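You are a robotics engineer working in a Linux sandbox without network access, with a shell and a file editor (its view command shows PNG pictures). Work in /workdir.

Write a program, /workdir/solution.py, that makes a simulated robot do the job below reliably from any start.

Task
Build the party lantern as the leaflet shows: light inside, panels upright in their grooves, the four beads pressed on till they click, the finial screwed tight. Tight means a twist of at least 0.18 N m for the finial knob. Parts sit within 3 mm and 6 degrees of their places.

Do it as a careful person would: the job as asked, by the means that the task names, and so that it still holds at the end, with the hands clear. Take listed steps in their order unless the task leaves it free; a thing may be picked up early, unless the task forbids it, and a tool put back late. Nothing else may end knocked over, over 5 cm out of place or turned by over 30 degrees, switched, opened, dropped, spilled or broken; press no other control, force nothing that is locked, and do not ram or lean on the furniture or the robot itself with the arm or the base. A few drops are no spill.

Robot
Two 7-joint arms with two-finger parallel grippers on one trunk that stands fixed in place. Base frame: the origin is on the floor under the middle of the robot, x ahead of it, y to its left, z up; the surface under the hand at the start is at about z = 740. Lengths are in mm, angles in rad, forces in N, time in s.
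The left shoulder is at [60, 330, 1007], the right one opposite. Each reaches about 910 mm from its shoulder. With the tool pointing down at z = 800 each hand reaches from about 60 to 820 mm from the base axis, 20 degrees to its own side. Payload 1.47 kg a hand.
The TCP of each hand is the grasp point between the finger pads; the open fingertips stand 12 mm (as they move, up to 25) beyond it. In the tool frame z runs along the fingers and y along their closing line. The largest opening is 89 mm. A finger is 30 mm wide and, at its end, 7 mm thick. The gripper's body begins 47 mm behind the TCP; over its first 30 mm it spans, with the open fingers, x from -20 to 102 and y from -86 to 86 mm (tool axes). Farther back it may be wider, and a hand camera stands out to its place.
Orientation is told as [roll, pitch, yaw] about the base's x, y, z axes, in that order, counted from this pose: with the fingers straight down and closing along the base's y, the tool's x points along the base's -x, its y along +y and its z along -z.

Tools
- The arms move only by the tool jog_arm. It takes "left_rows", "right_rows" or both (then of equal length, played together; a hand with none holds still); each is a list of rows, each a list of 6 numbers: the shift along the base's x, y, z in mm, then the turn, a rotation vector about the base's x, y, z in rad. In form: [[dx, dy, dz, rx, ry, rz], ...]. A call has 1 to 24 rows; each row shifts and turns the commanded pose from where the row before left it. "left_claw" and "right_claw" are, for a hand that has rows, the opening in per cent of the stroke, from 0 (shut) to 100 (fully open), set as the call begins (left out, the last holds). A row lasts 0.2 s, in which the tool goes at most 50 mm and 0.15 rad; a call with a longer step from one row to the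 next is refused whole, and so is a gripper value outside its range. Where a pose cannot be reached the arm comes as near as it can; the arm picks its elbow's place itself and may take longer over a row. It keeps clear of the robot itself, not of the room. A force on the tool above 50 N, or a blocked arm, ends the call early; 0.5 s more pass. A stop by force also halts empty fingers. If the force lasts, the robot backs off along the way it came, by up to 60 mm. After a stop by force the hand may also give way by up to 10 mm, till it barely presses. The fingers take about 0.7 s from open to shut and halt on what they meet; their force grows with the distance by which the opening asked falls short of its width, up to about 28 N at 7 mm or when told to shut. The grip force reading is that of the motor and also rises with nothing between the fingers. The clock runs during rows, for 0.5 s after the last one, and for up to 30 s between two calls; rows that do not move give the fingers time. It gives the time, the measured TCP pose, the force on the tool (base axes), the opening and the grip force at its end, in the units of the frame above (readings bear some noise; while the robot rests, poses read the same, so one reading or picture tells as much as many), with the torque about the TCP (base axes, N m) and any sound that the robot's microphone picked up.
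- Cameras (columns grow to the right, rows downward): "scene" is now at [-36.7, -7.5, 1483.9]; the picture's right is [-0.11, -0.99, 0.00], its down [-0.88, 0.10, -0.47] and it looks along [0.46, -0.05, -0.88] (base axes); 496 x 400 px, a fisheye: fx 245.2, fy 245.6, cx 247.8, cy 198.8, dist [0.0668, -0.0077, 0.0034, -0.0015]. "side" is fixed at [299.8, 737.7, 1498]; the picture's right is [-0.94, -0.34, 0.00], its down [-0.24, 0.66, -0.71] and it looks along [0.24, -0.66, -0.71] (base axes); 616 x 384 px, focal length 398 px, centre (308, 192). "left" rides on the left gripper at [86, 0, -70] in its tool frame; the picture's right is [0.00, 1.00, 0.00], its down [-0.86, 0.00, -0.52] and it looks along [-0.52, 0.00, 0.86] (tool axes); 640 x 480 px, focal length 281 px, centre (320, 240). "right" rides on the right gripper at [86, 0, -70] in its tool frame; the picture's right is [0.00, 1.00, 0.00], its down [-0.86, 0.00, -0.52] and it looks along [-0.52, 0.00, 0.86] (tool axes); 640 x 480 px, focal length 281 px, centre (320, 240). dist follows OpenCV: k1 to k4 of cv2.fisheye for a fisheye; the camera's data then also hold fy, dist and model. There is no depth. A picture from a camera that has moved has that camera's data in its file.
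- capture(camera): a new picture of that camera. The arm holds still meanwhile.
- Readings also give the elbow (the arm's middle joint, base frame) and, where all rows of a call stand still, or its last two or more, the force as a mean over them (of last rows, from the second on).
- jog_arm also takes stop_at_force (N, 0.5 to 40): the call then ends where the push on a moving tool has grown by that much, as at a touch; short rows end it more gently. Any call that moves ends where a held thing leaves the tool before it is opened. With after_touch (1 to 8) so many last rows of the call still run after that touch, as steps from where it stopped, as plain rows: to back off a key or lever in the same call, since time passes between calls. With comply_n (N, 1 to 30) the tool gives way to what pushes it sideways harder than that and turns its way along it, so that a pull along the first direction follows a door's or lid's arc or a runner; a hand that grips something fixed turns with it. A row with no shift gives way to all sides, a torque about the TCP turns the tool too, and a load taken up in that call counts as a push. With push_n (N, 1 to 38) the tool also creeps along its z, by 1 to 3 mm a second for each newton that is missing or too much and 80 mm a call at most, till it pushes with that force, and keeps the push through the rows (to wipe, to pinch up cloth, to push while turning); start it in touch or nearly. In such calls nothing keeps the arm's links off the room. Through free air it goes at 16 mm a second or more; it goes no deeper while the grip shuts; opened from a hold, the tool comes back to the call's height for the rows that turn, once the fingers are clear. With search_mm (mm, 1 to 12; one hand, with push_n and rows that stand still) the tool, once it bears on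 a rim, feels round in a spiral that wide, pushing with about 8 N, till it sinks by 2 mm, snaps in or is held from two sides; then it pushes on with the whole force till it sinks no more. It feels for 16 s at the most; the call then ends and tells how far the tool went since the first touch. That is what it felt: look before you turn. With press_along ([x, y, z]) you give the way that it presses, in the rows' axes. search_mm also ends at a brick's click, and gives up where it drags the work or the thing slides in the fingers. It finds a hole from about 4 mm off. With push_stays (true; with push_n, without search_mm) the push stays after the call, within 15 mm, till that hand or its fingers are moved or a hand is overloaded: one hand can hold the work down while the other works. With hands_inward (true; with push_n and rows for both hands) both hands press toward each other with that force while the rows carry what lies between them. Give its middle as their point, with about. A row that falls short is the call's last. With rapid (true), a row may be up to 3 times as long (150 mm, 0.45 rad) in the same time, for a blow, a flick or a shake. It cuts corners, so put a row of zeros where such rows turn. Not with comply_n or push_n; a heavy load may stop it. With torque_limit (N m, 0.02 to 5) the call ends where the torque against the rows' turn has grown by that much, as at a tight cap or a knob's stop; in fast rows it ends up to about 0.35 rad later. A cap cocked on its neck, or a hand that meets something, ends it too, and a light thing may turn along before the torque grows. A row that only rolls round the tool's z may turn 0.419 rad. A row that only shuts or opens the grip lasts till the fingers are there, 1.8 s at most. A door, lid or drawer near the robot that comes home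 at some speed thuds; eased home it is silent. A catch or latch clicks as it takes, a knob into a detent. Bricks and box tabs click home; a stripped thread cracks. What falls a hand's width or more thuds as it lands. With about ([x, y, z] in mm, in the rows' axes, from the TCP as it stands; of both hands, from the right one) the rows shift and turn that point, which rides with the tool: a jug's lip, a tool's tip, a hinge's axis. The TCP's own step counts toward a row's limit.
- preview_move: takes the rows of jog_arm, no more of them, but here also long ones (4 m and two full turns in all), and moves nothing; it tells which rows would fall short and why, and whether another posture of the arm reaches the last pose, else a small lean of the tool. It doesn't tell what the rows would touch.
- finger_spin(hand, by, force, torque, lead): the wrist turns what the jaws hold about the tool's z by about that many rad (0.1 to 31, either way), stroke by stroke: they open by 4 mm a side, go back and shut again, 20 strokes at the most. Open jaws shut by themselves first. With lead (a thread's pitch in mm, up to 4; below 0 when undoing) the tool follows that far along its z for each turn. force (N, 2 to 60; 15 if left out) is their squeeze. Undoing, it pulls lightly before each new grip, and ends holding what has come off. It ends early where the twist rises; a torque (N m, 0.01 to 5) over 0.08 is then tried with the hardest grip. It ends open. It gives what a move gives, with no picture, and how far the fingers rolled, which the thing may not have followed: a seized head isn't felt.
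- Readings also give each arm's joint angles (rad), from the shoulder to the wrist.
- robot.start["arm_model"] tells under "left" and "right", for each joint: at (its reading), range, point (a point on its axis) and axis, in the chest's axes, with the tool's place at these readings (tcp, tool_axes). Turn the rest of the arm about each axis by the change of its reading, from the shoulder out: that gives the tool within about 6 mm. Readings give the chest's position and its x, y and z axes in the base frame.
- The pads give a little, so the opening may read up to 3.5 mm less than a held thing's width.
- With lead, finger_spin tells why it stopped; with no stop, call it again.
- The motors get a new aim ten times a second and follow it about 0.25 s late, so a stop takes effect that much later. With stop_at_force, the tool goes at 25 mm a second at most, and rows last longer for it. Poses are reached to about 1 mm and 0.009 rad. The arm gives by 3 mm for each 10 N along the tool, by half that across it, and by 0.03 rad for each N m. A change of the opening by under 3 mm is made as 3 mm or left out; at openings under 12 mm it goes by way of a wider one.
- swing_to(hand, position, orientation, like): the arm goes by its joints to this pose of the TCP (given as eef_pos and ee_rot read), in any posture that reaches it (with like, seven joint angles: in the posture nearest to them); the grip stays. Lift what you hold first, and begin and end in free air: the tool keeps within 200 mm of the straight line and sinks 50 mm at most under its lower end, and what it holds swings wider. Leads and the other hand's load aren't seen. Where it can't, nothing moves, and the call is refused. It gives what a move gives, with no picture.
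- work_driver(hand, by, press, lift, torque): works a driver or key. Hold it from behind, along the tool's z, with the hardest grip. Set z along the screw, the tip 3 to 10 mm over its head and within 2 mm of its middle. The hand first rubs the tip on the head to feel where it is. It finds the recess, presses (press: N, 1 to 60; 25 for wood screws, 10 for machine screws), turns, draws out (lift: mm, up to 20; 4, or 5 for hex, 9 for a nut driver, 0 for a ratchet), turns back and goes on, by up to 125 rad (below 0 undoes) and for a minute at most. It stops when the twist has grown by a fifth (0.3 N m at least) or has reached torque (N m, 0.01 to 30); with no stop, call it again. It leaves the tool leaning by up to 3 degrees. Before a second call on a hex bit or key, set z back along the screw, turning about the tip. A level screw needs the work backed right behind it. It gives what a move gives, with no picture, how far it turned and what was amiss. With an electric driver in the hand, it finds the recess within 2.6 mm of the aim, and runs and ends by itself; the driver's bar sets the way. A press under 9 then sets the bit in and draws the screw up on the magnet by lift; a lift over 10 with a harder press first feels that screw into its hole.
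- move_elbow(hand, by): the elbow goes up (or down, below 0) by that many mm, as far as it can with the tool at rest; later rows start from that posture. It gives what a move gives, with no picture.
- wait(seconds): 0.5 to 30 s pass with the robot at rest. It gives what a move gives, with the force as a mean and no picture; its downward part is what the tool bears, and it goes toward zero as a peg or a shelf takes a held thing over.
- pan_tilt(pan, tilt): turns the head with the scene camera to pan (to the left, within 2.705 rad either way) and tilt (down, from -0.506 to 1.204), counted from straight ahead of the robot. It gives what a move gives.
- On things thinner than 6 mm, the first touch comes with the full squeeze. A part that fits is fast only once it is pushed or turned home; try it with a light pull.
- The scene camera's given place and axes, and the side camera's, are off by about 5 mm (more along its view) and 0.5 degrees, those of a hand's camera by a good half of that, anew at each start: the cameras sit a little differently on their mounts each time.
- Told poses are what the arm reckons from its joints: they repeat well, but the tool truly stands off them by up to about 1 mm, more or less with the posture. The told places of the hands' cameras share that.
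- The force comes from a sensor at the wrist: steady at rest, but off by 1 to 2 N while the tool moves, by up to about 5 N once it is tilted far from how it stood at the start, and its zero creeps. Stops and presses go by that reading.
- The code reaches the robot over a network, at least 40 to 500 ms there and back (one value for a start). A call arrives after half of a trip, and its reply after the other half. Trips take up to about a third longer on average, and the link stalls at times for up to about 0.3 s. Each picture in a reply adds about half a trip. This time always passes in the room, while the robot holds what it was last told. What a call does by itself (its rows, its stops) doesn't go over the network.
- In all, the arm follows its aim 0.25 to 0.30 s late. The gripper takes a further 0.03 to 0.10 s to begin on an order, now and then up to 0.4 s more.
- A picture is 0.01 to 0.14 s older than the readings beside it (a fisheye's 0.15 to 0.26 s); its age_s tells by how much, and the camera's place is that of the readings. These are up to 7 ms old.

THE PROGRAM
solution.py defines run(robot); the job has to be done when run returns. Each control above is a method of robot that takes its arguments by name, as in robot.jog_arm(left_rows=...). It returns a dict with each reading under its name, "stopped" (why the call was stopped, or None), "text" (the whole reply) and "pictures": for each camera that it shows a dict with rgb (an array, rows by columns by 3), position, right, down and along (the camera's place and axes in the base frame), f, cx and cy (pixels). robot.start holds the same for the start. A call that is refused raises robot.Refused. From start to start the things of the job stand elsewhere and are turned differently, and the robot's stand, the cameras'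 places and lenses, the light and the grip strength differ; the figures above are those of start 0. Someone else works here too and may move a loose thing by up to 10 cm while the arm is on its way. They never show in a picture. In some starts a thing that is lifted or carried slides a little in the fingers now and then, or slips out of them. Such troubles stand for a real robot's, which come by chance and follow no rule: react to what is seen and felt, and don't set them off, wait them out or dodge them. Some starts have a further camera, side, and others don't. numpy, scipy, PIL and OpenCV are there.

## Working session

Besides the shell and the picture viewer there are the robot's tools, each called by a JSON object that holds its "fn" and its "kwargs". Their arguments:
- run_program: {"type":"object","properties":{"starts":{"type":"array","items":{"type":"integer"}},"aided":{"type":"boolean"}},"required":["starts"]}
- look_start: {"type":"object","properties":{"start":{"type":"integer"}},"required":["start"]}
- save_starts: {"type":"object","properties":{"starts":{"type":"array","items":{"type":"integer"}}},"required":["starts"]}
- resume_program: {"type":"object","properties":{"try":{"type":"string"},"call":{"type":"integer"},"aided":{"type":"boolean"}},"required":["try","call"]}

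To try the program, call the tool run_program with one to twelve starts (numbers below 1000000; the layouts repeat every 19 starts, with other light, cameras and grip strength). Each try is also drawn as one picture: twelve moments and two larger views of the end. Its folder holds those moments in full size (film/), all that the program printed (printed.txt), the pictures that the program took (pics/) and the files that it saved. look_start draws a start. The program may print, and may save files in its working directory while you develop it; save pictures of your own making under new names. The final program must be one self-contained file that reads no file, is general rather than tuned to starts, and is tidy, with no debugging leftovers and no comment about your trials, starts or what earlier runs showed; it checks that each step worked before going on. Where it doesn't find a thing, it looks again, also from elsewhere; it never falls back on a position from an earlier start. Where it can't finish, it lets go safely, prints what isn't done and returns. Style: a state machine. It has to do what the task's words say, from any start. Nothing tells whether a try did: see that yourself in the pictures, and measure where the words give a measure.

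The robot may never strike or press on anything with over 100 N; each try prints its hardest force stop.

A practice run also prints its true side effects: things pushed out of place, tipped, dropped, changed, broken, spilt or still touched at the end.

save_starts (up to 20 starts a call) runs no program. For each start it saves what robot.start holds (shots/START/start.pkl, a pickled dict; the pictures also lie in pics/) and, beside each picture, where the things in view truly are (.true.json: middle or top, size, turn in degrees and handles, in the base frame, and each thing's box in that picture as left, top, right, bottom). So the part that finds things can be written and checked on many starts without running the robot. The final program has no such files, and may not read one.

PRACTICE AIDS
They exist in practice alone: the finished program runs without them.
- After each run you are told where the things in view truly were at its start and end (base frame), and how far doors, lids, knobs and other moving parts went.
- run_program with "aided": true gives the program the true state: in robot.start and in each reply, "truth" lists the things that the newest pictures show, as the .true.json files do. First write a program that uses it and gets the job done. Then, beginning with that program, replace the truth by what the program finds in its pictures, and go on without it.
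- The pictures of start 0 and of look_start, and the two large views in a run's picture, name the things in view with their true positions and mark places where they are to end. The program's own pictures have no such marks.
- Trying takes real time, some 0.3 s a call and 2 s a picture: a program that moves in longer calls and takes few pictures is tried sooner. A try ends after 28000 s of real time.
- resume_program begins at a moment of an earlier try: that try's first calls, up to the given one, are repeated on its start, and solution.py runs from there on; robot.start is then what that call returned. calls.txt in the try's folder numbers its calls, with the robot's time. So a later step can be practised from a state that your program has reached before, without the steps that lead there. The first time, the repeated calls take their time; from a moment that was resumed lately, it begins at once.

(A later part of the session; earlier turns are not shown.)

```bash
cd /workdir && python3 lg.py 014_start30 335 400 -g "==|TROUBLE|STOP|TRUTH|plan|held|inspected|found|track|candidate|TEXT" -w 260 | head -60; python3 lg.py 014_start30 400 500 -g "TRUTH.*bead" -w 260 | head; python3 lg.py 014_start30 20 60 -w 200 | sed -n '/== approach/,$p' | head -70
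```

```text
# 014_start30
337 == press_home call 337 clock 597 real 2744 cpu 87 bead 5 tries 3
338  TRUTH lantern base [489.0, 19.0, 822.0] y-25.0 t0.0 | lantern post [417.0, -8.0, 816.0] y-25.0 t0.0 | lantern post [462.0, 92.0, 816.0] y-112.0 t0.0 | blossom panel [467.0, -32.0, 819.0] y-25.0 t0.0 | corner bead [463.0, 92.0, 894.0] y-116.0 t0.0 | corner bea
340 340 L[0 0 -24.0 0 0 0]x10 saf=4 -> t600.7 [417.2 -8.4 930.0] [0.002 -0.002 2.7] F[0 0 0.4] T[0.01 0.02 -0.01] o0.0 STOP stopped in row 10 (left hand): the force on the tool changed by as muc
341 341 L[0 0 0 0 0 0]x8 push_n=24  comply_n=2 -> t603.0 [417.4 -8.5 928.2] [0.002 0.005 2.7] F[-2.6 1.7 22.8] T[0.08 0.03 0] o0.0 TEXT heard: snap
343 == check call 343 clock 605 real 2812 cpu 88 bead 5 tries 6
344  TRUTH lantern base [490.0, 19.0, 822.0] y-25.0 t0.0 | top frame [490.0, 18.0, 877.0] y-25.0 t0.0 | corner bead [417.0, -8.0, 894.0] y-76.0 t0.0
344 == choose call 344 clock 605 real 2814 cpu 88 bead 4 tries 0
344 == search call 344 clock 605 real 2814 cpu 88 bead 4 tries 0
347  candidate bead (263.0,79.1,740.0 y0.0 t0.0) (270.8,64.1,749.0 y110.8 t90.0) 0.64 9 0.80
347  candidate bead (407.7,-265.9,758.0 y150.0 t90.0) (407.7,-265.9,758.0 y150.0 t90.0) 0.00 0 0.00
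350  candidate bead (407.7,-265.9,758.0 y150.0 t90.0) (407.7,-265.9,758.0 y150.0 t90.0) 0.00 0 0.00
350  candidate bead (467.0,-24.9,749.0 y0.0 t0.0) (462.5,-15.4,758.0 y-45.0 t90.0) 0.00 0 0.35
350  candidate bead (477.0,-32.9,758.0 y0.0 t90.0) (504.6,-37.1,758.0 y157.5 t90.0) 0.00 0 0.59
353  candidate bead (428.7,23.6,758.0 y0.0 t90.0) (441.8,12.3,758.0 y90.0 t90.0) 0.00 0 0.44
353  candidate bead (432.7,55.6,758.0 y0.0 t90.0) (432.7,55.6,758.0 y0.0 t90.0) 0.00 0 0.00
355  candidate bead (428.7,23.6,758.0 y0.0 t90.0) (441.8,12.3,758.0 y90.0 t90.0) 0.00 0 0.44
355  candidate bead (432.7,55.6,758.0 y0.0 t90.0) (432.7,55.6,758.0 y0.0 t90.0) 0.00 0 0.00
359  TRUTH large roof [383.0, -218.0, 804.0] y-89.0 t0.0
359  candidate bead (370.1,-265.4,758.0 y-150.0 t90.0) (355.5,-257.4,758.0 y-66.5 t90.0) 0.39 14 0.69
359  candidate bead (434.4,-279.0,758.0 y120.0 t90.0) (441.2,-275.1,758.0 y141.3 t90.0) 0.43 30 0.29
359  candidate bead (426.4,-187.0,758.0 y120.0 t90.0) (426.4,-187.0,758.0 y120.0 t90.0) 0.00 0 0.00
359  candidate bead (325.4,-270.4,749.0 y0.0 t0.0) (321.6,-268.7,758.0 y-134.1 t90.0) 0.47 25 0.31
359  candidate finial (428.7,-153.4,758.0 y-30.0 t90.0) (418.6,-172.6,761.9 y42.6 t90.0) 0.34 9 0.22
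359  candidate bead (454.4,-281.7,758.0 y-120.0 t90.0) (444.0,-298.6,758.0 y135.1 t90.0) 0.27 46 0.20
359  candidate bead (423.4,-286.4,758.0 y0.0 t90.0) (446.6,-300.5,758.0 y135.0 t90.0) 0.27 50 0.21
359  candidate finial (439.4,-150.4,758.0 y0.0 t90.0) (416.0,-152.2,761.9 y11.0 t90.0) 0.48 16 0.08
361  TRUTH large roof [406.0, -279.0, 804.0] y-89.0 t0.0
361  candidate bead (369.4,-238.4,749.0 y0.0 t0.0) (369.4,-238.4,749.0 y0.0 t0.0) 0.00 0 0.00
361  candidate bead (426.4,-187.0,758.0 y120.0 t90.0) (426.4,-187.0,758.0 y120.0 t90.0) 0.00 0 0.00
361  candidate finial (428.7,-153.4,758.0 y-30.0 t90.0) (418.6,-172.6,761.9 y42.6 t90.0) 0.34 9 0.22
361  candidate finial (371.4,-254.4,758.0 y0.0 t90.0) (376.6,-223.6,761.9 y-71.3 t90.0) 0.57 15 0.13
361  candidate bead (454.4,-281.7,758.0 y-120.0 t90.0) (443.2,-298.4,758.0 y129.9 t90.0) 0.17 69 0.21
361  candidate bead (333.4,-352.4,758.0 y-90.0 t90.0) (340.2,-362.0,749.0 y2.0 t0.0) 0.22 43 0.00
361  candidate bead (415.4,-278.4,758.0 y0.0 t90.0) (434.8,-269.7,758.0 y-42.0 t90.0) 0.18 69 0.25
361  candidate bead (461.4,-14.4,749.0 y0.0 t0.0) (469.8,-2.6,758.0 y-135.0 t90.0) 0.00 0 0.16
363  candidate finial (496.8,-315.4,758.0 y-150.0 t90.0) (458.9,-312.0,761.9 y-24.4 t90.0) 0.38 56 0.32
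363  candidate bead (362.1,-324.4,758.0 y180.0 t90.0) (366.8,-318.4,758.0 y-176.9 t90.0) 0.30 35 0.23
363  candidate bead (424.1,-332.4,749.0 y0.0 t0.0) (410.1,-336.2,758.0 y1.9 t90.0) 0.29 44 0.16
363  candidate finial (485.1,-287.7,758.0 y-120.0 t90.0) (458.4,-312.4,761.9 y-24.6 t90.0) 0.37 61 0.30
363  candidate finial (477.1,-275.7,758.0 y-120.0 t90.0) (474.6,-313.9,761.9 y-160.1 t90.0) 0.30 64 0.18
363  candidate finial (400.1,-318.4,758.0 y-90.0 t90.0) (414.8,-345.6,761.9 y157.5 t90.0) 0.23 62 0.19
363  candidate finial (405.1,-265.0,758.0 y120.0 t90.0) (402.3,-279.6,761.9 y-148.8 t90.0) 0.21 60 0.14
363  candidate finial (376.1,-318.4,758.0 y-90.0 t90.0) (357.6,-314.2,761.9 y-24.7 t90.0) 0.26 62 0.19
365  candidate finial (496.8,-315.4,758.0 y-150.0 t90.0) (460.7,-310.2,761.9 y-28.2 t90.0) 0.34 75 0.31
365  candidate bead (452.1,-226.4,758.0 y90.0 t90.0) (444.5,-227.5,758.0 y39.6 t90.0) 0.27 41 0.00
365  candidate finial (348.1,-338.4,758.0 y90.0 t90.0) (374.3,-313.1,761.9 y-149.3 t90.0) 0.26 128 0.23
365  candidate finial (472.1,-288.4,749.0 y0.0 t0.0) (476.5,-312.1,761.9 y-156.4 t90.0) 0.18 98 0.19
365  candidate bead (436.1,-230.4,758.0 y90.0 t90.0) (436.9,-209.5,752.2 y2.9 t26.5) 0.40 26 0.00
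365  candidate finial (471.1,-313.0,758.0 y60.0 t90.0) (460.7,-309.1,761.9 y-31.9 t90.0) 0.34 73 0.28
365  candidate finial (367.1,-297.0,758.0 y60.0 t90.0) (364.5,-325.0,761.9 y72.1 t90.0) 0.20 132 0.17
365  candidate finial (351.1,-317.0,758.0 y60.0 t90.0) (375.1,-312.9,761.9 y-151.5 t90.0) 0.30 124 0.20
367  candidate finial (452.7,-206.0,758.0 y150.0 t90.0) (433.3,-227.5,761.9 y66.9 t90.0) 0.35 56 0.35
367  candidate finial (458.1,-337.0,758.0 y180.0 t90.0) (446.0,-319.2,761.9 y167.1 t90.0) 0.33 51 0.20
367  candidate finial (422.1,-205.0,758.0 y180.0 t90.0) (432.5,-227.4,761.9 y61.8 t90.0) 0.33 55 0.36
367  candidate bead (678.1,-441.0,749.0 y0.0 t90.0) (692.6,-424.8,749.0 y-118.9 t90.0) 0.18 38 0.21
367  candidate bead (435.4,-278.0,758.0 y30.0 t90.0) (459.5,-303.8,758.0 y106.7 t90.0) 0.22 37 0.23
367  candidate finial (435.4,-246.0,758.0 y30.0 t90.0) (428.6,-208.0,761.9 y-53.5 t90.0) 0.22 52 0.24
367  candidate bead (686.1,-381.0,749.0 y180.0 t90.0) (662.8,-354.1,749.0 y-71.6 t90.0) 0.25 44 0.15
367  candidate bead (460.7,-280.0,758.0 y-150.0 t90.0) (459.2,-309.0,758.0 y98.4 t90.0) 0.26 39 0.20
# 014_start30
== approach call 28 clock 50 real 408 cpu 56 light 17 tries 0
29 R[-72.8 104.4 -125.3 -0 -0 0.338]x8 c58.43 -> t81.9 [370.1 -299.7 837.6] [0.002 -0.003 2.1] F[0 0 -0.6] T[0 0 0] o52.1
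 track light (371.6,-298.2,749.1 y-10.0 t0.0) 0.83 139 moved 0.62
== grasp call 30 clock 82 real 414 cpu 56 light 17 tries 1
31 R[-0.183 0.588 -0 0 0 0]x1 -> t82.9 [370.0 -298.8 838.2] [-0.001 -0.002 2.1] F[-0.2 -0.2 -0.4] T[0.02 -0.03 0] o52.1
32 R[0 0 -55.9 0 0 0]x5 saf=6 -> t86.1 [370.0 -298.8 781.7] [0 -0.002 2.1] F[-0.1 0.1 -0.4] T[-0.02 -0.01 -0.01] o52.1
 track light (371.5,-297.9,749.6 y-9.4 t0.0) 0.73 140 moved 0.34
34 R[0 0 0 0 0 0]x1 c0.00 -> t87.3 [370.1 -298.7 781.9] [-0.001 -0.002 2.1] F[0 -0.2 -0.3] T[0.04 0.01 0] o37.5
35 R[0 0 28.0 0 0 0]x2 saf=20 -> t89.0 [370.0 -299.4 809.8] [-0.001 -0.002 2.1] F[-0.1 -0.2 -0.7] T[0.02 -0.02 -0.01] o37.5
36 R[0 0 27.9 -0 -0 -0]x1 -> t90.1 [369.7 -299.5 838.2] [-0.001 -0.002 2.1] F[0.2 0.1 -0.4] T[-0.02 0.04 -0.01] o37.5
 TRUTH battery light [370.0, -300.0, 829.0] y2.0 t0.0
 held (-0.1,-0.2,32.6 y-0.0 t0.0) 0.55 0.57 138
== carry call 37 clock 90 real 442 cpu 56 light 17 tries 1
38 R[123.1 315.4 112.9 -0 -0 0.593]x14 -> t93.8 [493.2 16.3 950.0] [0 -0.002 2.7] F[0.2 -0.1 -0.7] T[0 0.03 -0.01] o37.5
39 R[0 0 -16.0 -0 0 0]x1 saf=6 -> t95.1 [493.5 16.1 934.6] [0 -0.002 2.7] F[0 0.1 -0.5] T[-0.02 0.01 0] o37.5
== line_up call 39 clock 95 real 458 cpu 56 light 17 tries 1
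 TRUTH battery light [494.0, 16.0, 925.0] y36.0 t0.0
 held (0.1,-0.1,32.5 y0.0 t0.1) 0.70 0.83 138
 lantern (494.8,17.2,748.7 y-22.9 t0.0) 0.91 579
 error [0.174 0.884 0.603 -0.677 -0.831 3.5]
41 R[0 0.884 0 0 0 0]x1 -> t96.1 [493.2 17.0 934.3] [0 -0.002 2.7] F[-0.2 -0.2 -0.8] T[0.03 -0.02 -0.01] o37.5
 settled [0.61 -0.062 0.781 -0.779 -1.8 2.7]
== seat call 41 clock 96 real 462 cpu 56 light 17 tries 1
42 R[0 0 -135.7 0 0 0]x11 saf=6 -> t103.1 [493.8 16.9 805.8] [0 -0.002 2.7] F[-0.1 0.2 -0.3] T[-0.03 0 0.01] o37.3 STOP stopped in row 11 (right hand): the force on the tool changed by as mu
 lowered 4.72 [-0.1 0.2 -0.3]
43 R[0 0 -7.2 0 0 0]x4 saf=6 -> t104.4 [493.9 17.0 805.8] [0 -0.002 2.7] F[-0.2 -0.3 0] T[0.02 0 0.01] o37.3 STOP stopped in row 4 (right hand): the force on the tool changed by as muc
 lowered 4.72 [-0.2 -0.3 0]
44 R[0 0 0 0 0 0]x2 push_n=10  search_mm=3 -> t121.6 [489.1 16.7 805.5] [-0.002 0.005 2.8] F[2.6 4.5 4.8] T[0.15 0.02 0.04] o37.3 TEXT the right tool went since the first touch: [-4.8, -0.6, 0.0]
 searched 4.42 [2.6 4.5 4.8]
 TROUBLE the light stops 4 mm short of its place
== recover call 44 clock 122 real 624 cpu 56 light 17 tries 2
45 R[0 0 129.6 0 0 0]x3 saf=15 -> t127.4 [486.3 12.7 930.3] [0.009 0.002 2.8] F[0 -0.1 -0.8] T[0.01 0 0] o37.3
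== carry call 45 clock 127 real 648 cpu 56 light 17 tries 2
46 R[7.5 4.3 20.8 0 0.005 -0.034]x4 -> t128.9 [493.7 17.1 950.5] [0.012 0 2.7] F[0.1 0 -0.6] T[0 0.02 0] o37.3
47 R[0 0 -16.0 -0 -0 0]x1 saf=6 -> t130.1 [493.4 17.2 935.2] [0.014 -0.002 2.7] F[0.2 0.4 -0.7] T[-0.06 0.05 0] o37.3
== line_up call 47 clock 130 real 656 cpu 56 light 17 tries 2
 TRUTH lantern base [491.0, 17.0, 822.0] y-24.0 t0.0 | battery light [495.0, 16.0, 922.0] y39.0 t1.0
 held (0.6,-0.0,36.1 y0.0 t0.0) 0.73 0.83 135
 lantern (491.5,17.2,748.6 y-23.6 t0.0) 0.93 546
 error [-3.4 0.579 3.4 11.4 -5.6 6.9]
49 R[-3.4 -0.41 3.4 0.011 -0 0]x1 -> t131.2 [490.5 16.7 937.6] [0.006 -0.005 2.7] F[0 0.1 -0.3] T[-0.02 0 0] o37.3
 settled [-0.337 0.703 0.999 3.6 -6.9 5.7]
 TRUTH battery light [492.0, 16.0, 925.0] y39.0 t1.0
 held (0.4,-0.1,36.4 y0.0 t0.0) 0.70 0.83 135
 lantern (491.3,17.3,748.6 y-23.6 t0.0) 0.91 582
 error [-0.151 0.403 1.1 2.4 -6.8 6.7]
 settled [-0.151 0.403 1.1 2.4 -6.8 6.7]
== seat call 50 clock 131 real 662 cpu 56 light 17 tries 2
51 R[0 0 -135.4 0 0 0]x11 saf=6 -> t138.7 [490.8 17.0 805.7] [0.006 -0.005 2.7] F[-0.6 0 0.2] T[-0.03 -0.06 0] o37.3 STOP stopped in row 11 (right hand): the force on the tool changed by as mu
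 lowered 0.88 [-0.6 0 0.2]
== release call 51 clock 139 real 688 cpu 56 light 17 tries 2
52 R[0 0 0 0 0 0]x1 c58.43 -> t139.8 [490.8 17.0 805.7] [0.006 -0.005 2.7] F[-0.4 0.2 -0.3] T[-0.03 -0.05 0.01] o52.1
53 R[0 0 55.0 0 0 0]x2 -> t140.9 [490.1 16.5 861.2] [0.006 -0.005 2.7] F[0 0.1 -0.5] T[-0.02 0 0] o52.1
== check call 53 clock 141 real 696 cpu 56 light 17 tries 2
 TRUTH battery light [492.0, 17.0, 792.0] y39.0 t0.0
 lantern (491.5,17.2,748.5 y-23.6 t0.0) 0.91 429
 checked (-0.3,-0.3,0.6 y0.0 t0.4) 0.93 114
== choose call 54 clock 141 real 697 cpu 57 post 16 tries 0
55 R[-191.7 -517.2 229.2 0 -0.009 -1.3]x21 -> t146.2 [298.2 -500.3 1089.2] [-0.004 -0.004 1.4] F[0.2 0.3 -0.3] T[-0.04 0.05 0] o52.1
56 swing_to hand=right position=[300.0, -500.0, 1090.0] orientation=[0.0, 0.0, 1.4485409472405375] like=[0.05, -0.72, -0.44, 2.23, -0.28, 1.58, 1.4067547689531845] -> t147.4 [299.7 -499.8 1090.4] [0 -
 plan post left 0.84 lean 0.00 0.50 (540.5,157.7,852.0 y-179.2 t0.0) (563.8,45.7,863.4 y-113.6 t0.0) ok
== approach call 58 clock 147 real 713 cpu 57 post 16 tries 0
59 L[239.6 -342.0 -186.2 -0.002 -0.002 -1.7]x22 c38.20 -> t152.7 [539.3 158.9 903.9] [0.002 -0.001 -3.1] F[0 -0.4 0.2] T[0.06 0 -0.01] o34.0
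 track post (540.8,155.4,748.5 y0.0 t0.0) 0.96 196 moved 2.32
== grasp call 60 clock 153 real 726 cpu 57 post 16 tries 1Exception ignored on flushing sys.stdout:
BrokenPipeError: [Errno 32] Broken pipe
```

```bash
cd /workdir && cat src/c_parts.py
```

```text
# ------------------------------------------------------------------ the hand

STROKE = 89.0
MOUNT = pose((86.3, 0, -70.2), turn(Y * -0.5438) @ turn(Z * QUARTER))       # the camera's told pose on the tool


def tip_reach(opening):
    """How far the fingertips stand beyond the TCP."""
    return math.sqrt(55.0 ** 2 - (opening / 2 - 9.0) ** 2) - 30.04


def finger_shape():
    """The finger on the tool's +y side, with the middle of its pad's end at the origin."""
    def slab(half, faces, end, radius, back):
        arc = [(half - radius + radius * math.cos(a), end - radius + radius * math.sin(a))
               for a in np.linspace(0, QUARTER, 4)] + [(half, back)]
        return [(side * x, y, z) for x, z in arc for side in (-1, 1) for y in faces]

    shape = Shape(1.0)
    shape.solid(slab(14.8, (0, 3.7), -0.9, 3, -39), "dark", lambda p: p[2] > -35)
    shape.solid(slab(16, (3.7, 7), 0.4, 4, -40), "dark", lambda p: p[2] > -17)
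    shape.solid(box((-8, 8), (7, 12.5), (-40, -9)), "dark", None)
    shape.solid(box((-17, 17), (2, 20), (-58, -41)), "dark", None)
    return shape.finish()


def palm_shape():
    """The gripper's body with its camera and the wrist."""
    shape = Shape(3.0)
    shape.solid(box((-22, 22), (-52, 52), (-47,)) + box((-37, 37), (-52, 52), (-150,)), "white", None)
    shape.solid(box((-57, -30), (-17, 17), (-125, -80)), "dark", None)
    shape.solid(box((72, 105), (-14, 14), (-100, -78)) + box((90, 96), (-14, 14), (-65,)), "dark", None)
    shape.solid(box((72,), (-8, 8), (-100, -85)) + box((37,), (-8, 8), (-132, -115)), "dark", None)
    shape.solid(turned([(42, -150), (48, -290)], sides=8), "white", None)
    return shape.finish()


FINGER, PALM = finger_shape(), palm_shape()
LINK = Shape(3.0).solid(box((-16, 16), (2, 20), (-44,)) + box((-16, 16), (45,), (-60, -85))
                        + box((-16, 16), (8,), (-85,)), "dark", None).finish()
FOREARM = Shape(8.0).solid(turned([(55, -45), (55, 350)], sides=8), "white", None).finish()


def finger_poses(tool, opening):
    return [tool @ upright((0, side * opening / 2, tip_reach(opening)), QUARTER * (1 - side))
            for side in (1, -1)]


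def hand_bodies(tool, opening):
    """The two fingers, then the rest of the hand, as (shape, pose) pairs."""
    fingers = finger_poses(tool, opening)
    return [(shape, at) for shape in (FINGER, LINK) for at in fingers] + [(PALM, tool)]


@functools.lru_cache(maxsize=None)
def hand_shapes(opening):
    """The fingers as one shape and the rest of the hand as another, in the tool's frame."""
    bodies = hand_bodies(np.eye(4), opening)
    return joined(bodies[:2]), joined(bodies[2:])


# ------------------------------------------------------------------ the kit

TABLE, MAT = 740.0, 749.0               # levels
PLATE, ROD_TOP = 20.0, 146.0            # heights in the lantern's base
RODS = [(55.0 * i, 55.0 * j) for i, j in CORNERS]


def base_shape():
    shape = Shape(3.0).solid(square(75, 0) + square(75, PLATE), "brown", None)
    shape.rim(square(75, PLATE)[::-1], Z, "brown")
    for rod in RODS:
        shape.solid(turned([(2.5, PLATE), (2.5, ROD_TOP - 2), (1.2, ROD_TOP)], rod, 12), "gold",
                    lambda p: p[2] > PLATE + 5)
        shape.rim(square(10.3, PLATE, rod), Z, "brown")
    return shape.solid(turned([(23.9, PLATE), (23.9, PLATE + 5.6)]), "gold").finish()


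def light_shape():
    shape = Shape(2.0).solid(turned([(19, 0), (19, 28), (18.3, 28.7), (16.5, 29)]), "white")
    shape.rim(circle(16.1, 29), Z, "white")
    flame = turned([(3.3, 32.3), (4.1, 34.8), (3.5, 39.3), (0.6, 46.3)], sides=12)
    return shape.solid(flame, "gold", lambda p: p[2] > 32.8).finish()


def post_shape():
    shape = Shape(2.0).solid(square(6, 0) + square(6, 110), "red", None)
    for i, j in CORNERS:
        shape.solid(box((2.7 * i, 10 * i), (2.7 * j, 10 * j), (0, 110)), "red",
                    lambda p: abs(p[:2]).max() > 6.5 and 0 < p[2] < 110)
    quarter = np.array([(10, 10), (10, 2.7), (6, 2.7), (6, -2.7), (10, -2.7)], float)
    outline = np.vstack([quarter @ turn(Z * k * QUARTER)[:2, :2] for k in range(4)])
    shape.rim(np.c_[outline, np.full(20, 110)], Z, "gleam").rim(circle(3.05, 110, sides=12), Z, "gleam")
    for k in range(4):
        side = upright((0, 0, 0), k * QUARTER)
        for left in (-10, 2.7):
            face = apply(side, [(10, left, 0), (10, left, 110), (10, left + 7.3, 110), (10, left + 7.3, 0)])
            shape.rim(face, side[:3, 0], "red", lambda p: p[2] < 0.1)
    return shape.rim(np.c_[outline[::-1], np.zeros(20)], -Z, "gleam").finish()


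def panel_shape():
    shape = Shape(1.0).solid(box((-48, 48), (-2, 2), (0, 101)), "gold", lambda p: p[2] < 101 or abs(p[0]) < 48)
    top = [(48 * i, 2 * j, 101) for i, j in CORNERS[::-1]]
    return shape.rim(top, Z, "gleam", lambda p: abs(p[0]) > 47.9).finish()


def frame_shape():
    shape = Shape(3.0)
    for side in (1, -1):
        shape.solid(box((35.3 * side, 72 * side), (-72, 72), (0, 12)), "brown", None)
        shape.solid(box((-35.3, 35.3), (35.3 * side, 72 * side), (0, 12)), "brown", None)
    shape.rim(square(71.9, 12)[::-1], Z, "brown").rim(square(35.3, 12), Z, "brown")
    for rod in RODS:
        shape.rim(circle(3.5, 12, rod, 12), Z, "brown")
    return shape.finish()


def bead_shape():
    return Shape(1.5).solid(turned([(9, 0), (9, 15), (6.4, 18.6), (2.5, 20.8)]), "gold").finish()


def large_roof_shape():
    shape = Shape(2.5)
    shape.solid(square(66, 33) + square(66, 36.6) + square(38, 45), "green", None)
    shape.solid(square(38, 45) + square(18, 56), "green", None)
    shape.rim(square(66, 36.6)[::-1], Z, "green", lambda p: abs(p[:2]).min() < 62)
    shape.solid(square(18, 56) + square(18, 76), "red", lambda p: p[2] > 59)
    shape.solid(square(5, 76) + square(5, 90) + square(3, 96), "red", lambda p: 77 < p[2] < 95.9)
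    shape.solid(turned([(2.5, 96), (2.5, 109), (1.8, 110)], sides=12), "gold", lambda p: p[2] > 97)
    shape.solid(square(32, 0) + square(39.5, 7.5) + square(39.5, 33), "red", None)
    return shape.finish()


def small_roof_shape():
    shape = Shape(2.0).solid(square(40, 0) + square(40, 2.7) + square(11, 12), "green", None)
    shape.rim(square(40, 2.7)[::-1], Z, "green", lambda p: abs(p[:2]).min() < 36)
    shape.solid(square(11, 12) + square(11, 26), "red", lambda p: p[2] > 15)
    return shape.rim(square(5.5, 26), Z, "red").finish()


def finial_shape():
    shape = Shape(1.5)
    shape.solid(turned([(10.4, 0), (12.9, 3.2), (12.9, 13.4), (9.6, 16.7), (6.3, 19)]), "gold", lambda p: p[2] < 18.9)
    shape.solid(turned([(6.3, 19), (8.3, 23.9), (5.7, 30.1), (0.6, 35)]), "gold", lambda p: p[2] > 19.1)
    return shape.finish()


def marks(tone, points, weight=1.0):
    """Points at which a thing shows the tone or, with a weight below 0, doesn't."""
    return [(*point, TONES.index(tone), weight) for point in points]


def border(half, z, along):
    """Points on the sides of a square."""
    return [p for t in along for p in ((half, t, z), (-half, t, z), (t, half, z), (t, -half, z))]


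def column(heights, x=0.0, y=0.0):
    return [(x, y, z) for z in heights]


def lying(radius, middle, axis=Y):
    """The pose of a part that lies on its side."""
    return pose(Z * radius, turn(axis * QUARTER)) @ pose(-Z * middle)


class Kind:
    """A sort of thing.

    period is the turn about its axis after which it looks the same (0 if it is round).
    Its marks within core of the middle show however it is turned.  rests are the poses
    in which it can stand or lie, each with the headings that differ.
    """

    def __init__(self, name, shape, period, core, signs, count=1, side=None, headings=None):
        self.name, self.shape, self.period, self.core, self.count = name, shape, period, core, count
        self.marks = np.array(signs, float)
        if headings is None:
            headings = np.arange(0, period or 0.1, QUARTER / 12)
        self.rests = [(np.eye(4), headings)]
        if side is not None:
            self.rests.append((side, np.arange(0, FULL, FULL / (48 if period else 12))))

    def ways_to_lie(self, middle):
        """Poses with its middle at this point: upright, and on its side, level or slanting."""
        turns = [turn(Z * yaw) @ turn(Y * tilt) for tilt in (1.15, QUARTER, 2.0) for yaw in np.arange(16) * FULL / 16]
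        return [pose(middle, axes) @ pose(-self.shape.middle) for axes in [np.eye(3), *turns]]

    def twins(self, at):
        """The poses that look the same as this one."""
        if not self.period and tilt_of(at) > 0.1:
            at = self.nearest(at, pose(axes=turn(rotation_onto(Z, at[:3, 2]))
                                       @ turn(Z * math.atan2(at[1, 2], at[0, 2]))))
        return [at @ upright((0, 0, 0), yaw) for yaw in np.arange(0, FULL - 0.01, self.period or FULL / 24)]

    def nearest(self, at, like):
        """Of the poses that look the same as at, the one that is turned most like the other."""
        yaw = yaw_of(inverse(at) @ like)
        return at @ upright((0, 0, 0), yaw - wrap(yaw, self.period) if self.period else yaw)


BASE = Kind("base", base_shape(), QUARTER, 70,
            marks("brown", circle(66, PLATE, sides=8) + border(69, PLATE, (-68, -35, 35)))
            + marks("gold", circle(23, 25, sides=6) + [(*rod, z) for rod in RODS for z in (60, 100, 138)])
            + marks("brown", border(86, PLATE, (-60, 0, 60)), -0.4))
LIGHT = Kind("light", light_shape(), 0, 15,
             marks("white", circle(14, 28, sides=8) + circle(12, 16, sides=4)) + marks("gold", column((36, 39)), 2)
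             + marks("white", circle(32, 22, sides=8), -1), side=lying(19, 15))
POST = Kind("post", post_shape(), QUARTER, 10,
            marks("red", column((6, 25, 45, 55, 65, 85)) + square(7, 109) + square(7, 4))
            + marks("red", circle(20, 108, sides=8), -0.5), count=4, side=lying(10, 55))
PANEL = Kind("panel", panel_shape(), HALF, 5,
             marks("gold", [(x, 0, 99) for x in range(-44, 45, 11)] + column((40, 60, 80), 45)
                   + column((40, 60, 80), -45)) + marks("gold", [(-58, 0, 99), (58, 0, 99)], -1), count=4)
FRAME = Kind("top frame", frame_shape(), QUARTER, 62,
             marks("brown", circle(61, 12, sides=8) + border(67, 12, (-66, -35, 35)) + border(41, 12, (-40, 0)))
             + marks("brown", border(82, 12, (-60, 0, 60)) + square(20, 12), -0.7))
BEAD = Kind("bead", bead_shape(), 0, 12,
            marks("gold", circle(6, 11, sides=6) + column((4, 17))) + marks("gold", circle(19, 10, sides=10), -0.7),
            count=4, side=lying(9, 10))
LARGE_ROOF = Kind("large roof", large_roof_shape(), QUARTER, 60,
                  marks("green", border(59, 38, (-45, 0, 45)) + border(42, 44, (0,))) + marks("red", square(11, 75))
                  + marks("green", border(76, 36, (-55, 0, 55)), -0.7))
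SMALL_ROOF = Kind("small roof", small_roof_shape(), QUARTER, 36,
                  marks("green", border(33, 4, (-22, 0, 22))) + marks("red", square(7, 24))
                  + marks("green", border(50, 3, (-32, 0, 32)), -0.7))
FINIAL = Kind("finial", finial_shape(), 0, 12,
              marks("gold", circle(10, 8, sides=6) + column((3, 14, 22, 26, 29)))
              + marks("gold", circle(24, 8, sides=10), -0.5), side=lying(12.9, 8))
KNOBS = (BEAD, FINIAL)      # these two may be taken for each other

# The posts stand on a row of pins on the mat and the panels in a row of racks beside them.
# The mat's frame has its origin under the first pin.
MAT_MIDDLE, MAT_HALF, MAT_CORNER = np.array([90.0, -155.0]), np.array([159.5, 379.0]), 18.0
STORED = ([(POST, upright((60.0 * k, 0, 0))) for k in range(4)]
          + [(PANEL, upright((60.0 * k, 130, 0), QUARTER)) for k in range(4)])
HOLDERS = {POST: Shape().solid(square(2, 0) + square(2, 26), "dark", None).finish(),
           PANEL: Shape().solid(box((-49, 49), (-11, 11), (0, 19)), "dark", None).finish()}
STORE = Kind("rows of posts and panels", joined((kind.shape, at) for kind, at in STORED), FULL, 10,
             [(*apply(at, mark[:3]), *mark[3:]) for kind, at in STORED for mark in kind.marks],
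             headings=np.arange(-0.6, 0.61, 0.025))
LEAFLET = Kind("leaflet", Shape(5.0).solid(box((-8, 180), (-220, 220), (0,)) + box((-8,), (-220, 220), (15,))
                                           + box((152, 180), (-220, 220), (272,)), "paper", None).finish(), FULL, 30,
               marks("paper", [(x, y, 10 + 1.56 * x) for x in (4, 20, 50) for y in np.linspace(-195, 195, 9)])
               + marks("paper", [(-16, y, 0) for y in np.linspace(-195, 195, 14)]
                       + [(x, y, 10 + 1.56 * x) for x in (4, 20) for y in (-235, 235)], -1),
               headings=np.arange(-0.6, 0.61, 0.04))


# The steps of the leaflet, each with the part's place in the base's frame, and for each
# kind the heights above its place at which it passes a rim; the first has to be met exactly.
Step = namedtuple("Step", "kind place")
FRAME_FOOT, ROOF_FOOT = 122.0, 126.5
STEPS = ([Step(LIGHT, upright(Z * PLATE))]
         + [Step(POST, upright((*rod, FRAME_FOOT - 110))) for rod in RODS]
         + [Step(PANEL, upright(55 * heading(k * QUARTER) + Z * PLATE, (k + 1) * QUARTER)) for k in range(4)]
         + [Step(FRAME, upright(Z * FRAME_FOOT))]
         + [Step(BEAD, upright((*rod, FRAME_FOOT + 12.7))) for rod in RODS]
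         + [Step(LARGE_ROOF, upright(Z * ROOF_FOOT)), Step(SMALL_ROOF, upright(Z * (ROOF_FOOT + 76))),
            Step(FINIAL, upright(Z * (ROOF_FOOT + 102)))])
RIMS = {LIGHT: (5.6,), POST: (134, 8), PANEL: (102, 126), FRAME: (24,), BEAD: (11, 6), LARGE_ROOF: (7.5,),
        SMALL_ROOF: (34, 20, 14), FINIAL: (8,)}

# How a part is taken: the fingers close along its y to this width, on the point touch,
# which lies bite behind their tips and may be moved along x by one of slides.
Grip = namedtuple("Grip", "width touch bite slides")
GRIPS = {LIGHT: Grip(38, (0, 0, 20), 11, (0,)),
         POST: Grip(20, (0, 0, 94), 16, (0,)),
         PANEL: Grip(4, (0, 0, 86), 18, (0, -20, 20)),
         FRAME: Grip(36.7, (0, -53.65, 7), 6, (0,)),
         BEAD: Grip(18, (0, 0, 9.5), 7, (0,)),
         LARGE_ROOF: Grip(36, (0, 0, 68), 9, (0,)),
         SMALL_ROOF: Grip(22, (0, 0, 21), 6.5, (0,)),
         FINIAL: Grip(25.8, (0, 0, 10), 7.5, (0,))}
```

```bash
cd /workdir && python3 lg.py 014_start30 287 333 -w 230 | grep -v "candidate\|pressed" | head -70; python3 lg.py '014_start3[12]' -g "left the tool" -w 260
```

```text
# 014_start30
287 L[0 0 20.0 0 0 0]x1 -> t505.3 [459.9 94.1 932.5] [0.021 -0.015 1.4] F[0.2 0 -0.3] T[0 0.05 -0.01] o0.0
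288 L[0 0 55.0 0 0 0]x2 c35.96 -> t506.3 [459.4 94.3 987.9] [0.019 -0.015 1.4] F[-0.2 -0.3 -0.2] T[0.03 -0.02 0] o32.1
== check call 288 clock 506 real 2405 cpu 76 bead 6 tries 4
 TRUTH corner bead [463.0, 93.0, 894.0] y-116.0 t0.0
 lantern (491.5,19.6,747.8 y-24.6 t0.1) 0.62 433
 checked (-0.0,0.5,1.9 y0.0 t0.1) 0.88 51
== choose call 289 clock 506 real 2406 cpu 77 bead 5 tries 0
== inspect call 289 clock 506 real 2406 cpu 77 bead 5 tries 0
290 L[-180.6 2.9 -148.5 -0.015 -0.017 -0.317]x10 c100.00 -> t509.3 [279.0 96.9 839.8] [0 -0.011 1.1] F[-0.4 -0.2 0.3] T[0.01 -0.06 -0.01] o88.8
292 L[-19.6 -6.1 0 -0 -0 1.6]x14 c100.00 -> t512.8 [260.4 91.1 839.3] [0 -0.01 2.7] F[-0.3 -0.2 0] T[0.02 -0.03 -0.01] o88.8
 inspected bead (284.2,83.8,749.0 y176.9 t90.0) 0.85 0.84 headroom 0.00
== choose call 293 clock 513 real 2424 cpu 79 bead 5 tries 0
294 L[39.2 409.0 251.0 0 -0 1.5]x23 -> t525.8 [299.0 499.7 1090.0] [0.002 -0.007 -2.1] F[0.1 -0.4 -0.4] T[0.04 0.01 0.01] o88.3
295 swing_to hand=left position=[300.0, 500.0, 1090.0] orientation=[0.0, 0.0, -2.1315035838337906] like=[0.05, -0.72, -0.44, 2.23, -0.28, 1.58, 0.7237921323599315] -> t527.1 [300.2 500.1 1089.7] [-0.003 0 -2.1] F[-0.1 0.1 -0.4] T[
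 plan bead right 7.16 lean 90.00 0.90 (266.8,84.7,767.0 y-3.1 t0.0) (319.6,26.4,776.8 y180.0 t63.1) ok
== approach call 297 clock 527 real 2468 cpu 84 bead 5 tries 0
298 R[-21.0 359.6 0 -0.004 -0.008 3.3]x24 c35.96 -> t532.7 [278.4 -139.8 1090.5] [0 -0.002 -1.7] F[-0.5 0.5 0.7] T[-0.08 -0.08 -0.01] o32.4
299 R[-13.1 224.8 -278.2 -0.002 -0.001 1.6]x22 c35.96 -> t537.8 [265.0 84.8 811.9] [-0.003 0.002 -0.052] F[-0.9 0.4 0.3] T[-0.06 -0.13 -0.01] o32.4
 track bead (283.4,83.4,749.0 y175.8 t90.0) 0.87 58 moved 0.94
== grasp call 300 clock 538 real 2486 cpu 84 bead 5 tries 1
301 R[-0.837 -0.029 -0 -0 -0 -0.02]x1 -> t538.7 [264.7 84.7 812.0] [-0.002 0.002 -0.07] F[-0.7 0.5 0.8] T[-0.09 -0.1 0] o32.4
302 R[0 0 -45.0 0 0 0]x4 saf=6 -> t541.5 [264.4 85.1 766.9] [-0.002 0.002 -0.07] F[-0.6 0.9 0.9] T[-0.14 -0.08 0] o32.4
 track bead (283.9,83.5,748.9 y175.7 t90.0) 0.73 66 moved 0.50
304 R[0 0 0 0 0 0]x1 c0.00 -> t542.6 [264.4 85.0 766.8] [-0.002 0.002 -0.07] F[-0.6 0.8 0.7] T[-0.14 -0.07 0] o17.3
305 R[0 0 28.0 0 0 0]x2 saf=20 -> t544.4 [264.2 84.8 795.3] [-0.002 0.002 -0.07] F[-0.6 0.3 0.6] T[-0.04 -0.08 0] o17.3
306 R[0 0 17.0 0 0 0]x1 -> t545.2 [264.6 84.8 811.5] [-0.002 0.002 -0.07] F[-0.7 0.8 0.7] T[-0.13 -0.09 0] o17.3
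 held (-18.9,0.1,17.8 y-0.0 t90.0) 0.71 0.74 43
== carry call 307 clock 545 real 2502 cpu 85 bead 5 tries 1
308 R[46.1 -49.2 22.0 1.1 -0.93 -2.2]x24 -> t550.9 [310.5 36.7 834.3] [0.564 0.785 -2.4] F[-1.1 0.5 0.1] T[-0.05 -0.08 -0.05] o17.3
309 R[8.4 -9.0 0 0.418 -0.169 -0.259]x5 -> t552.4 [318.7 28.1 834.0] [-0.005 1.1 3.1] F[-1.6 0.5 -0.2] T[-0.03 -0.11 -0.06] o0.0 STOP stopped in row 5 (right hand): the held thing left the tool; the comma
 TROUBLE the right arm was stopped: stopped in row 5 (right hand): the held thing left the tool; the commanded pose is now the measured one
== recover call 309 clock 552 real 2525 cpu 85 bead 5 tries 2
310 R[0 0 0 0 0 0]x1 c35.96 -> t553.6 [318.7 28.1 834.0] [-0.003 1.1 -3.1] F[-1.4 0.5 -0.3] T[-0.03 -0.12 -0.06] o32.1 TEXT heard: thud
311 R[0 0 55.0 0 0 0]x2 -> t554.6 [318.4 27.4 889.2] [-0.005 1.1 3.1] F[-1.6 0.4 0.1] T[-0.03 -0.11 -0.06] o32.1
== choose call 311 clock 555 real 2535 cpu 85 bead 5 tries 2
== search call 311 clock 555 real 2535 cpu 85 bead 5 tries 2
312 R[28.6 -9.8 24.9 0.256 1.1 -0.441]x13 c100.00 -> t557.9 [348.0 18.0 914.7] [-0.002 0.002 2.6] F[-0.5 0.3 0.8] T[-0.05 -0.06 0] o88.3
 found bead (311.4,295.6,749.0 y2.6 t0.0) 0.82
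314 R[-5.0 33.1 15.0 -0 0 1.6]x16 c100.00 -> t562.5 [342.5 50.3 928.8] [0 0 -2.0] F[-0.5 0.3 0.9] T[-0.04 -0.06 0] o88.3
== choose call 315 clock 562 real 2557 cpu 86 bead 5 tries 2
316 R[-43.2 -551.5 161.0 0 0 -1.5]x23 -> t569.4 [299.3 -502.1 1089.5] [0 0.002 2.7] F[-0.7 0.6 0.9] T[-0.09 -0.08 -0.01] o88.3
317 swing_to hand=right position=[300.0, -500.0, 1090.0] orientation=[0.0, 0.0, 2.7125047292109334] like=[0.05, -0.72, -0.44, 2.23, -0.28, 1.58, 0.14279098698278853] -> t571.3 [299.8 -500.0 1089.9] [-0.002 -0.002 2.7] F[-0.3 0.1 0
 plan bead left 2.82 lean 0.00 0.50 (311.4,295.6,776.5 y-162.4 t0.0) (418.8,-7.3,910.0 y155.4 t0.1) ok
== approach call 319 clock 571 real 2585 cpu 87 bead 5 tries 2
320 L[10.2 -204.6 -268.3 -0.002 -0.002 -0.706]x13 c35.96 -> t574.8 [309.3 295.3 822.5] [-0.002 0 -2.8] F[-0.1 -0.3 0.1] T[0.02 -0.01 0] o31.6
 track bead (311.8,296.2,749.0 y1.6 t0.0) 0.87 57 moved 0.74
== grasp call 321 clock 575 real 2598 cpu 87 bead 5 tries 3
322 L[0.429 0.608 -0 -0 0 -0]x1 -> t575.8 [310.6 295.4 822.2] [0 0.002 -2.8] F[-0.3 -0.4 -0.1] T[0.05 -0.05 -0.01] o31.6
323 L[0 0 -45.0 0 0 0]x4 saf=6 -> t578.6 [310.5 296.4 776.9] [0 0.002 -2.8] F[0.1 -0.2 -0.1] T[0.01 0.01 -0.01] o31.6
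 track bead (311.6,296.3,748.9 y1.2 t0.0) 0.77 66 moved 0.16
325 L[0 0 0 0 0 0]x1 c0.00 -> t579.7 [310.4 296.4 777.0] [-0.002 0.002 -2.8] F[-0.1 0 -0.1] T[0 -0.01 -0.01] o18.1
326 L[0 0 28.0 0 0 0]x2 saf=20 -> t581.5 [310.8 295.6 805.5] [0 0.002 -2.8] F[-0.1 -0.2 -0.3] T[0.02 0 -0.01] o18.1
327 L[0 0 17.0 -0 0 -0]x1 -> t582.3 [310.3 295.9 821.7] [0 0.002 -2.8] F[-0.2 -0.3 -0.1] T[0.03 -0.03 -0.01] o18.1
 TRUTH corner bead [310.0, 296.0, 804.0] y-32.0 t0.0
 held (-0.3,-0.0,28.8 y0.0 t0.0) 0.79 0.62 65
== carry call 328 clock 582 real 2639 cpu 87 bead 5 tries 3
329 L[107.2 -303.8 134.7 0 -0 -0.737]x13 -> t585.7 [417.7 -8.0 956.6] [0.002 -0.003 2.7] F[0 -0.2 -0.3] T[0.01 0 -0.01] o18.1
330 L[0 0 -16.0 -0 -0 -0]x1 saf=6 -> t587.0 [417.5 -7.2 940.1] [-0.002 0.002 2.7] F[-0.4 0 -0.1] T[-0.01 -0.06 -0.02] o18.1
== line_up call 330 clock 587 real 2661 cpu 87 bead 5 tries 3
 TRUTH corner bead [417.0, -8.0, 923.0] y-74.0 t0.0
 held (-0.4,-0.1,29.0 y0.0 t0.0) 0.79 0.66 59
 lantern (490.8,19.0,748.1 y-24.7 t0.1) 0.55 473
 error [-0.414 -0.773 0.269 -0.91 3.9 -0.461]
332 L[0 -0.773 0 0 0 0]x1 -> t588.1 [417.3 -8.5 940.6] [-0.004 0.003 2.7] F[0 -0.2 -0.1] T[0.02 0.01 -0.01] o18.1
 settled [-0.368 0.282 -0.058 -2.4 4.4 -1.4]
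== seat call 332 clock 588 real 2667 cpu 87 bead 5 tries 3
333 L[0 0 -31.4 0 0 0]x11 saf=6 -> t590.6 [416.8 -8.3 919.8] [-0.004 0.002 2.7] F[-0.2 0.1 0] T[0.02 0 -0.01] o18.1 STOP stopped in row 8 (left hand): the force on the tool changed by as much
 lowered 8.06 [-0.2 0.1 0]
== click call 333 clock 591 real 2686 cpu 87 bead 5 tries 3
# 014_start31
383 383 L[94.0 288.1 111.5 0 -0 0.237]x13 -> t654.8 [448.2 -83.0 1012.6] [-0.011 0.002 -3.1] F[0.5 -0.2 0] T[0.03 0.06 0] o0.0 STOP stopped in row 7 (left hand): the held thing left the tool; the comman TEXT heard: thud
383  TROUBLE the left arm was stopped: stopped in row 7 (left hand): the held thing left the tool; the commanded pose is now the measured one
# 014_start32
268 268 L[106.2 -126.6 134.0 0 -0 -0.065]x10 -> t492.4 [466.5 83.4 955.8] [-0.009 -0.012 -3.0] F[-0.5 0 -0.2] T[-0.02 -0.06 -0.02] o0.0 STOP stopped in row 10 (left hand): the held thing left the tool; the comma TEXT heard: thud
268  TROUBLE the left arm was stopped: stopped in row 10 (left hand): the held thing left the tool; the commanded pose is now the measured one
```

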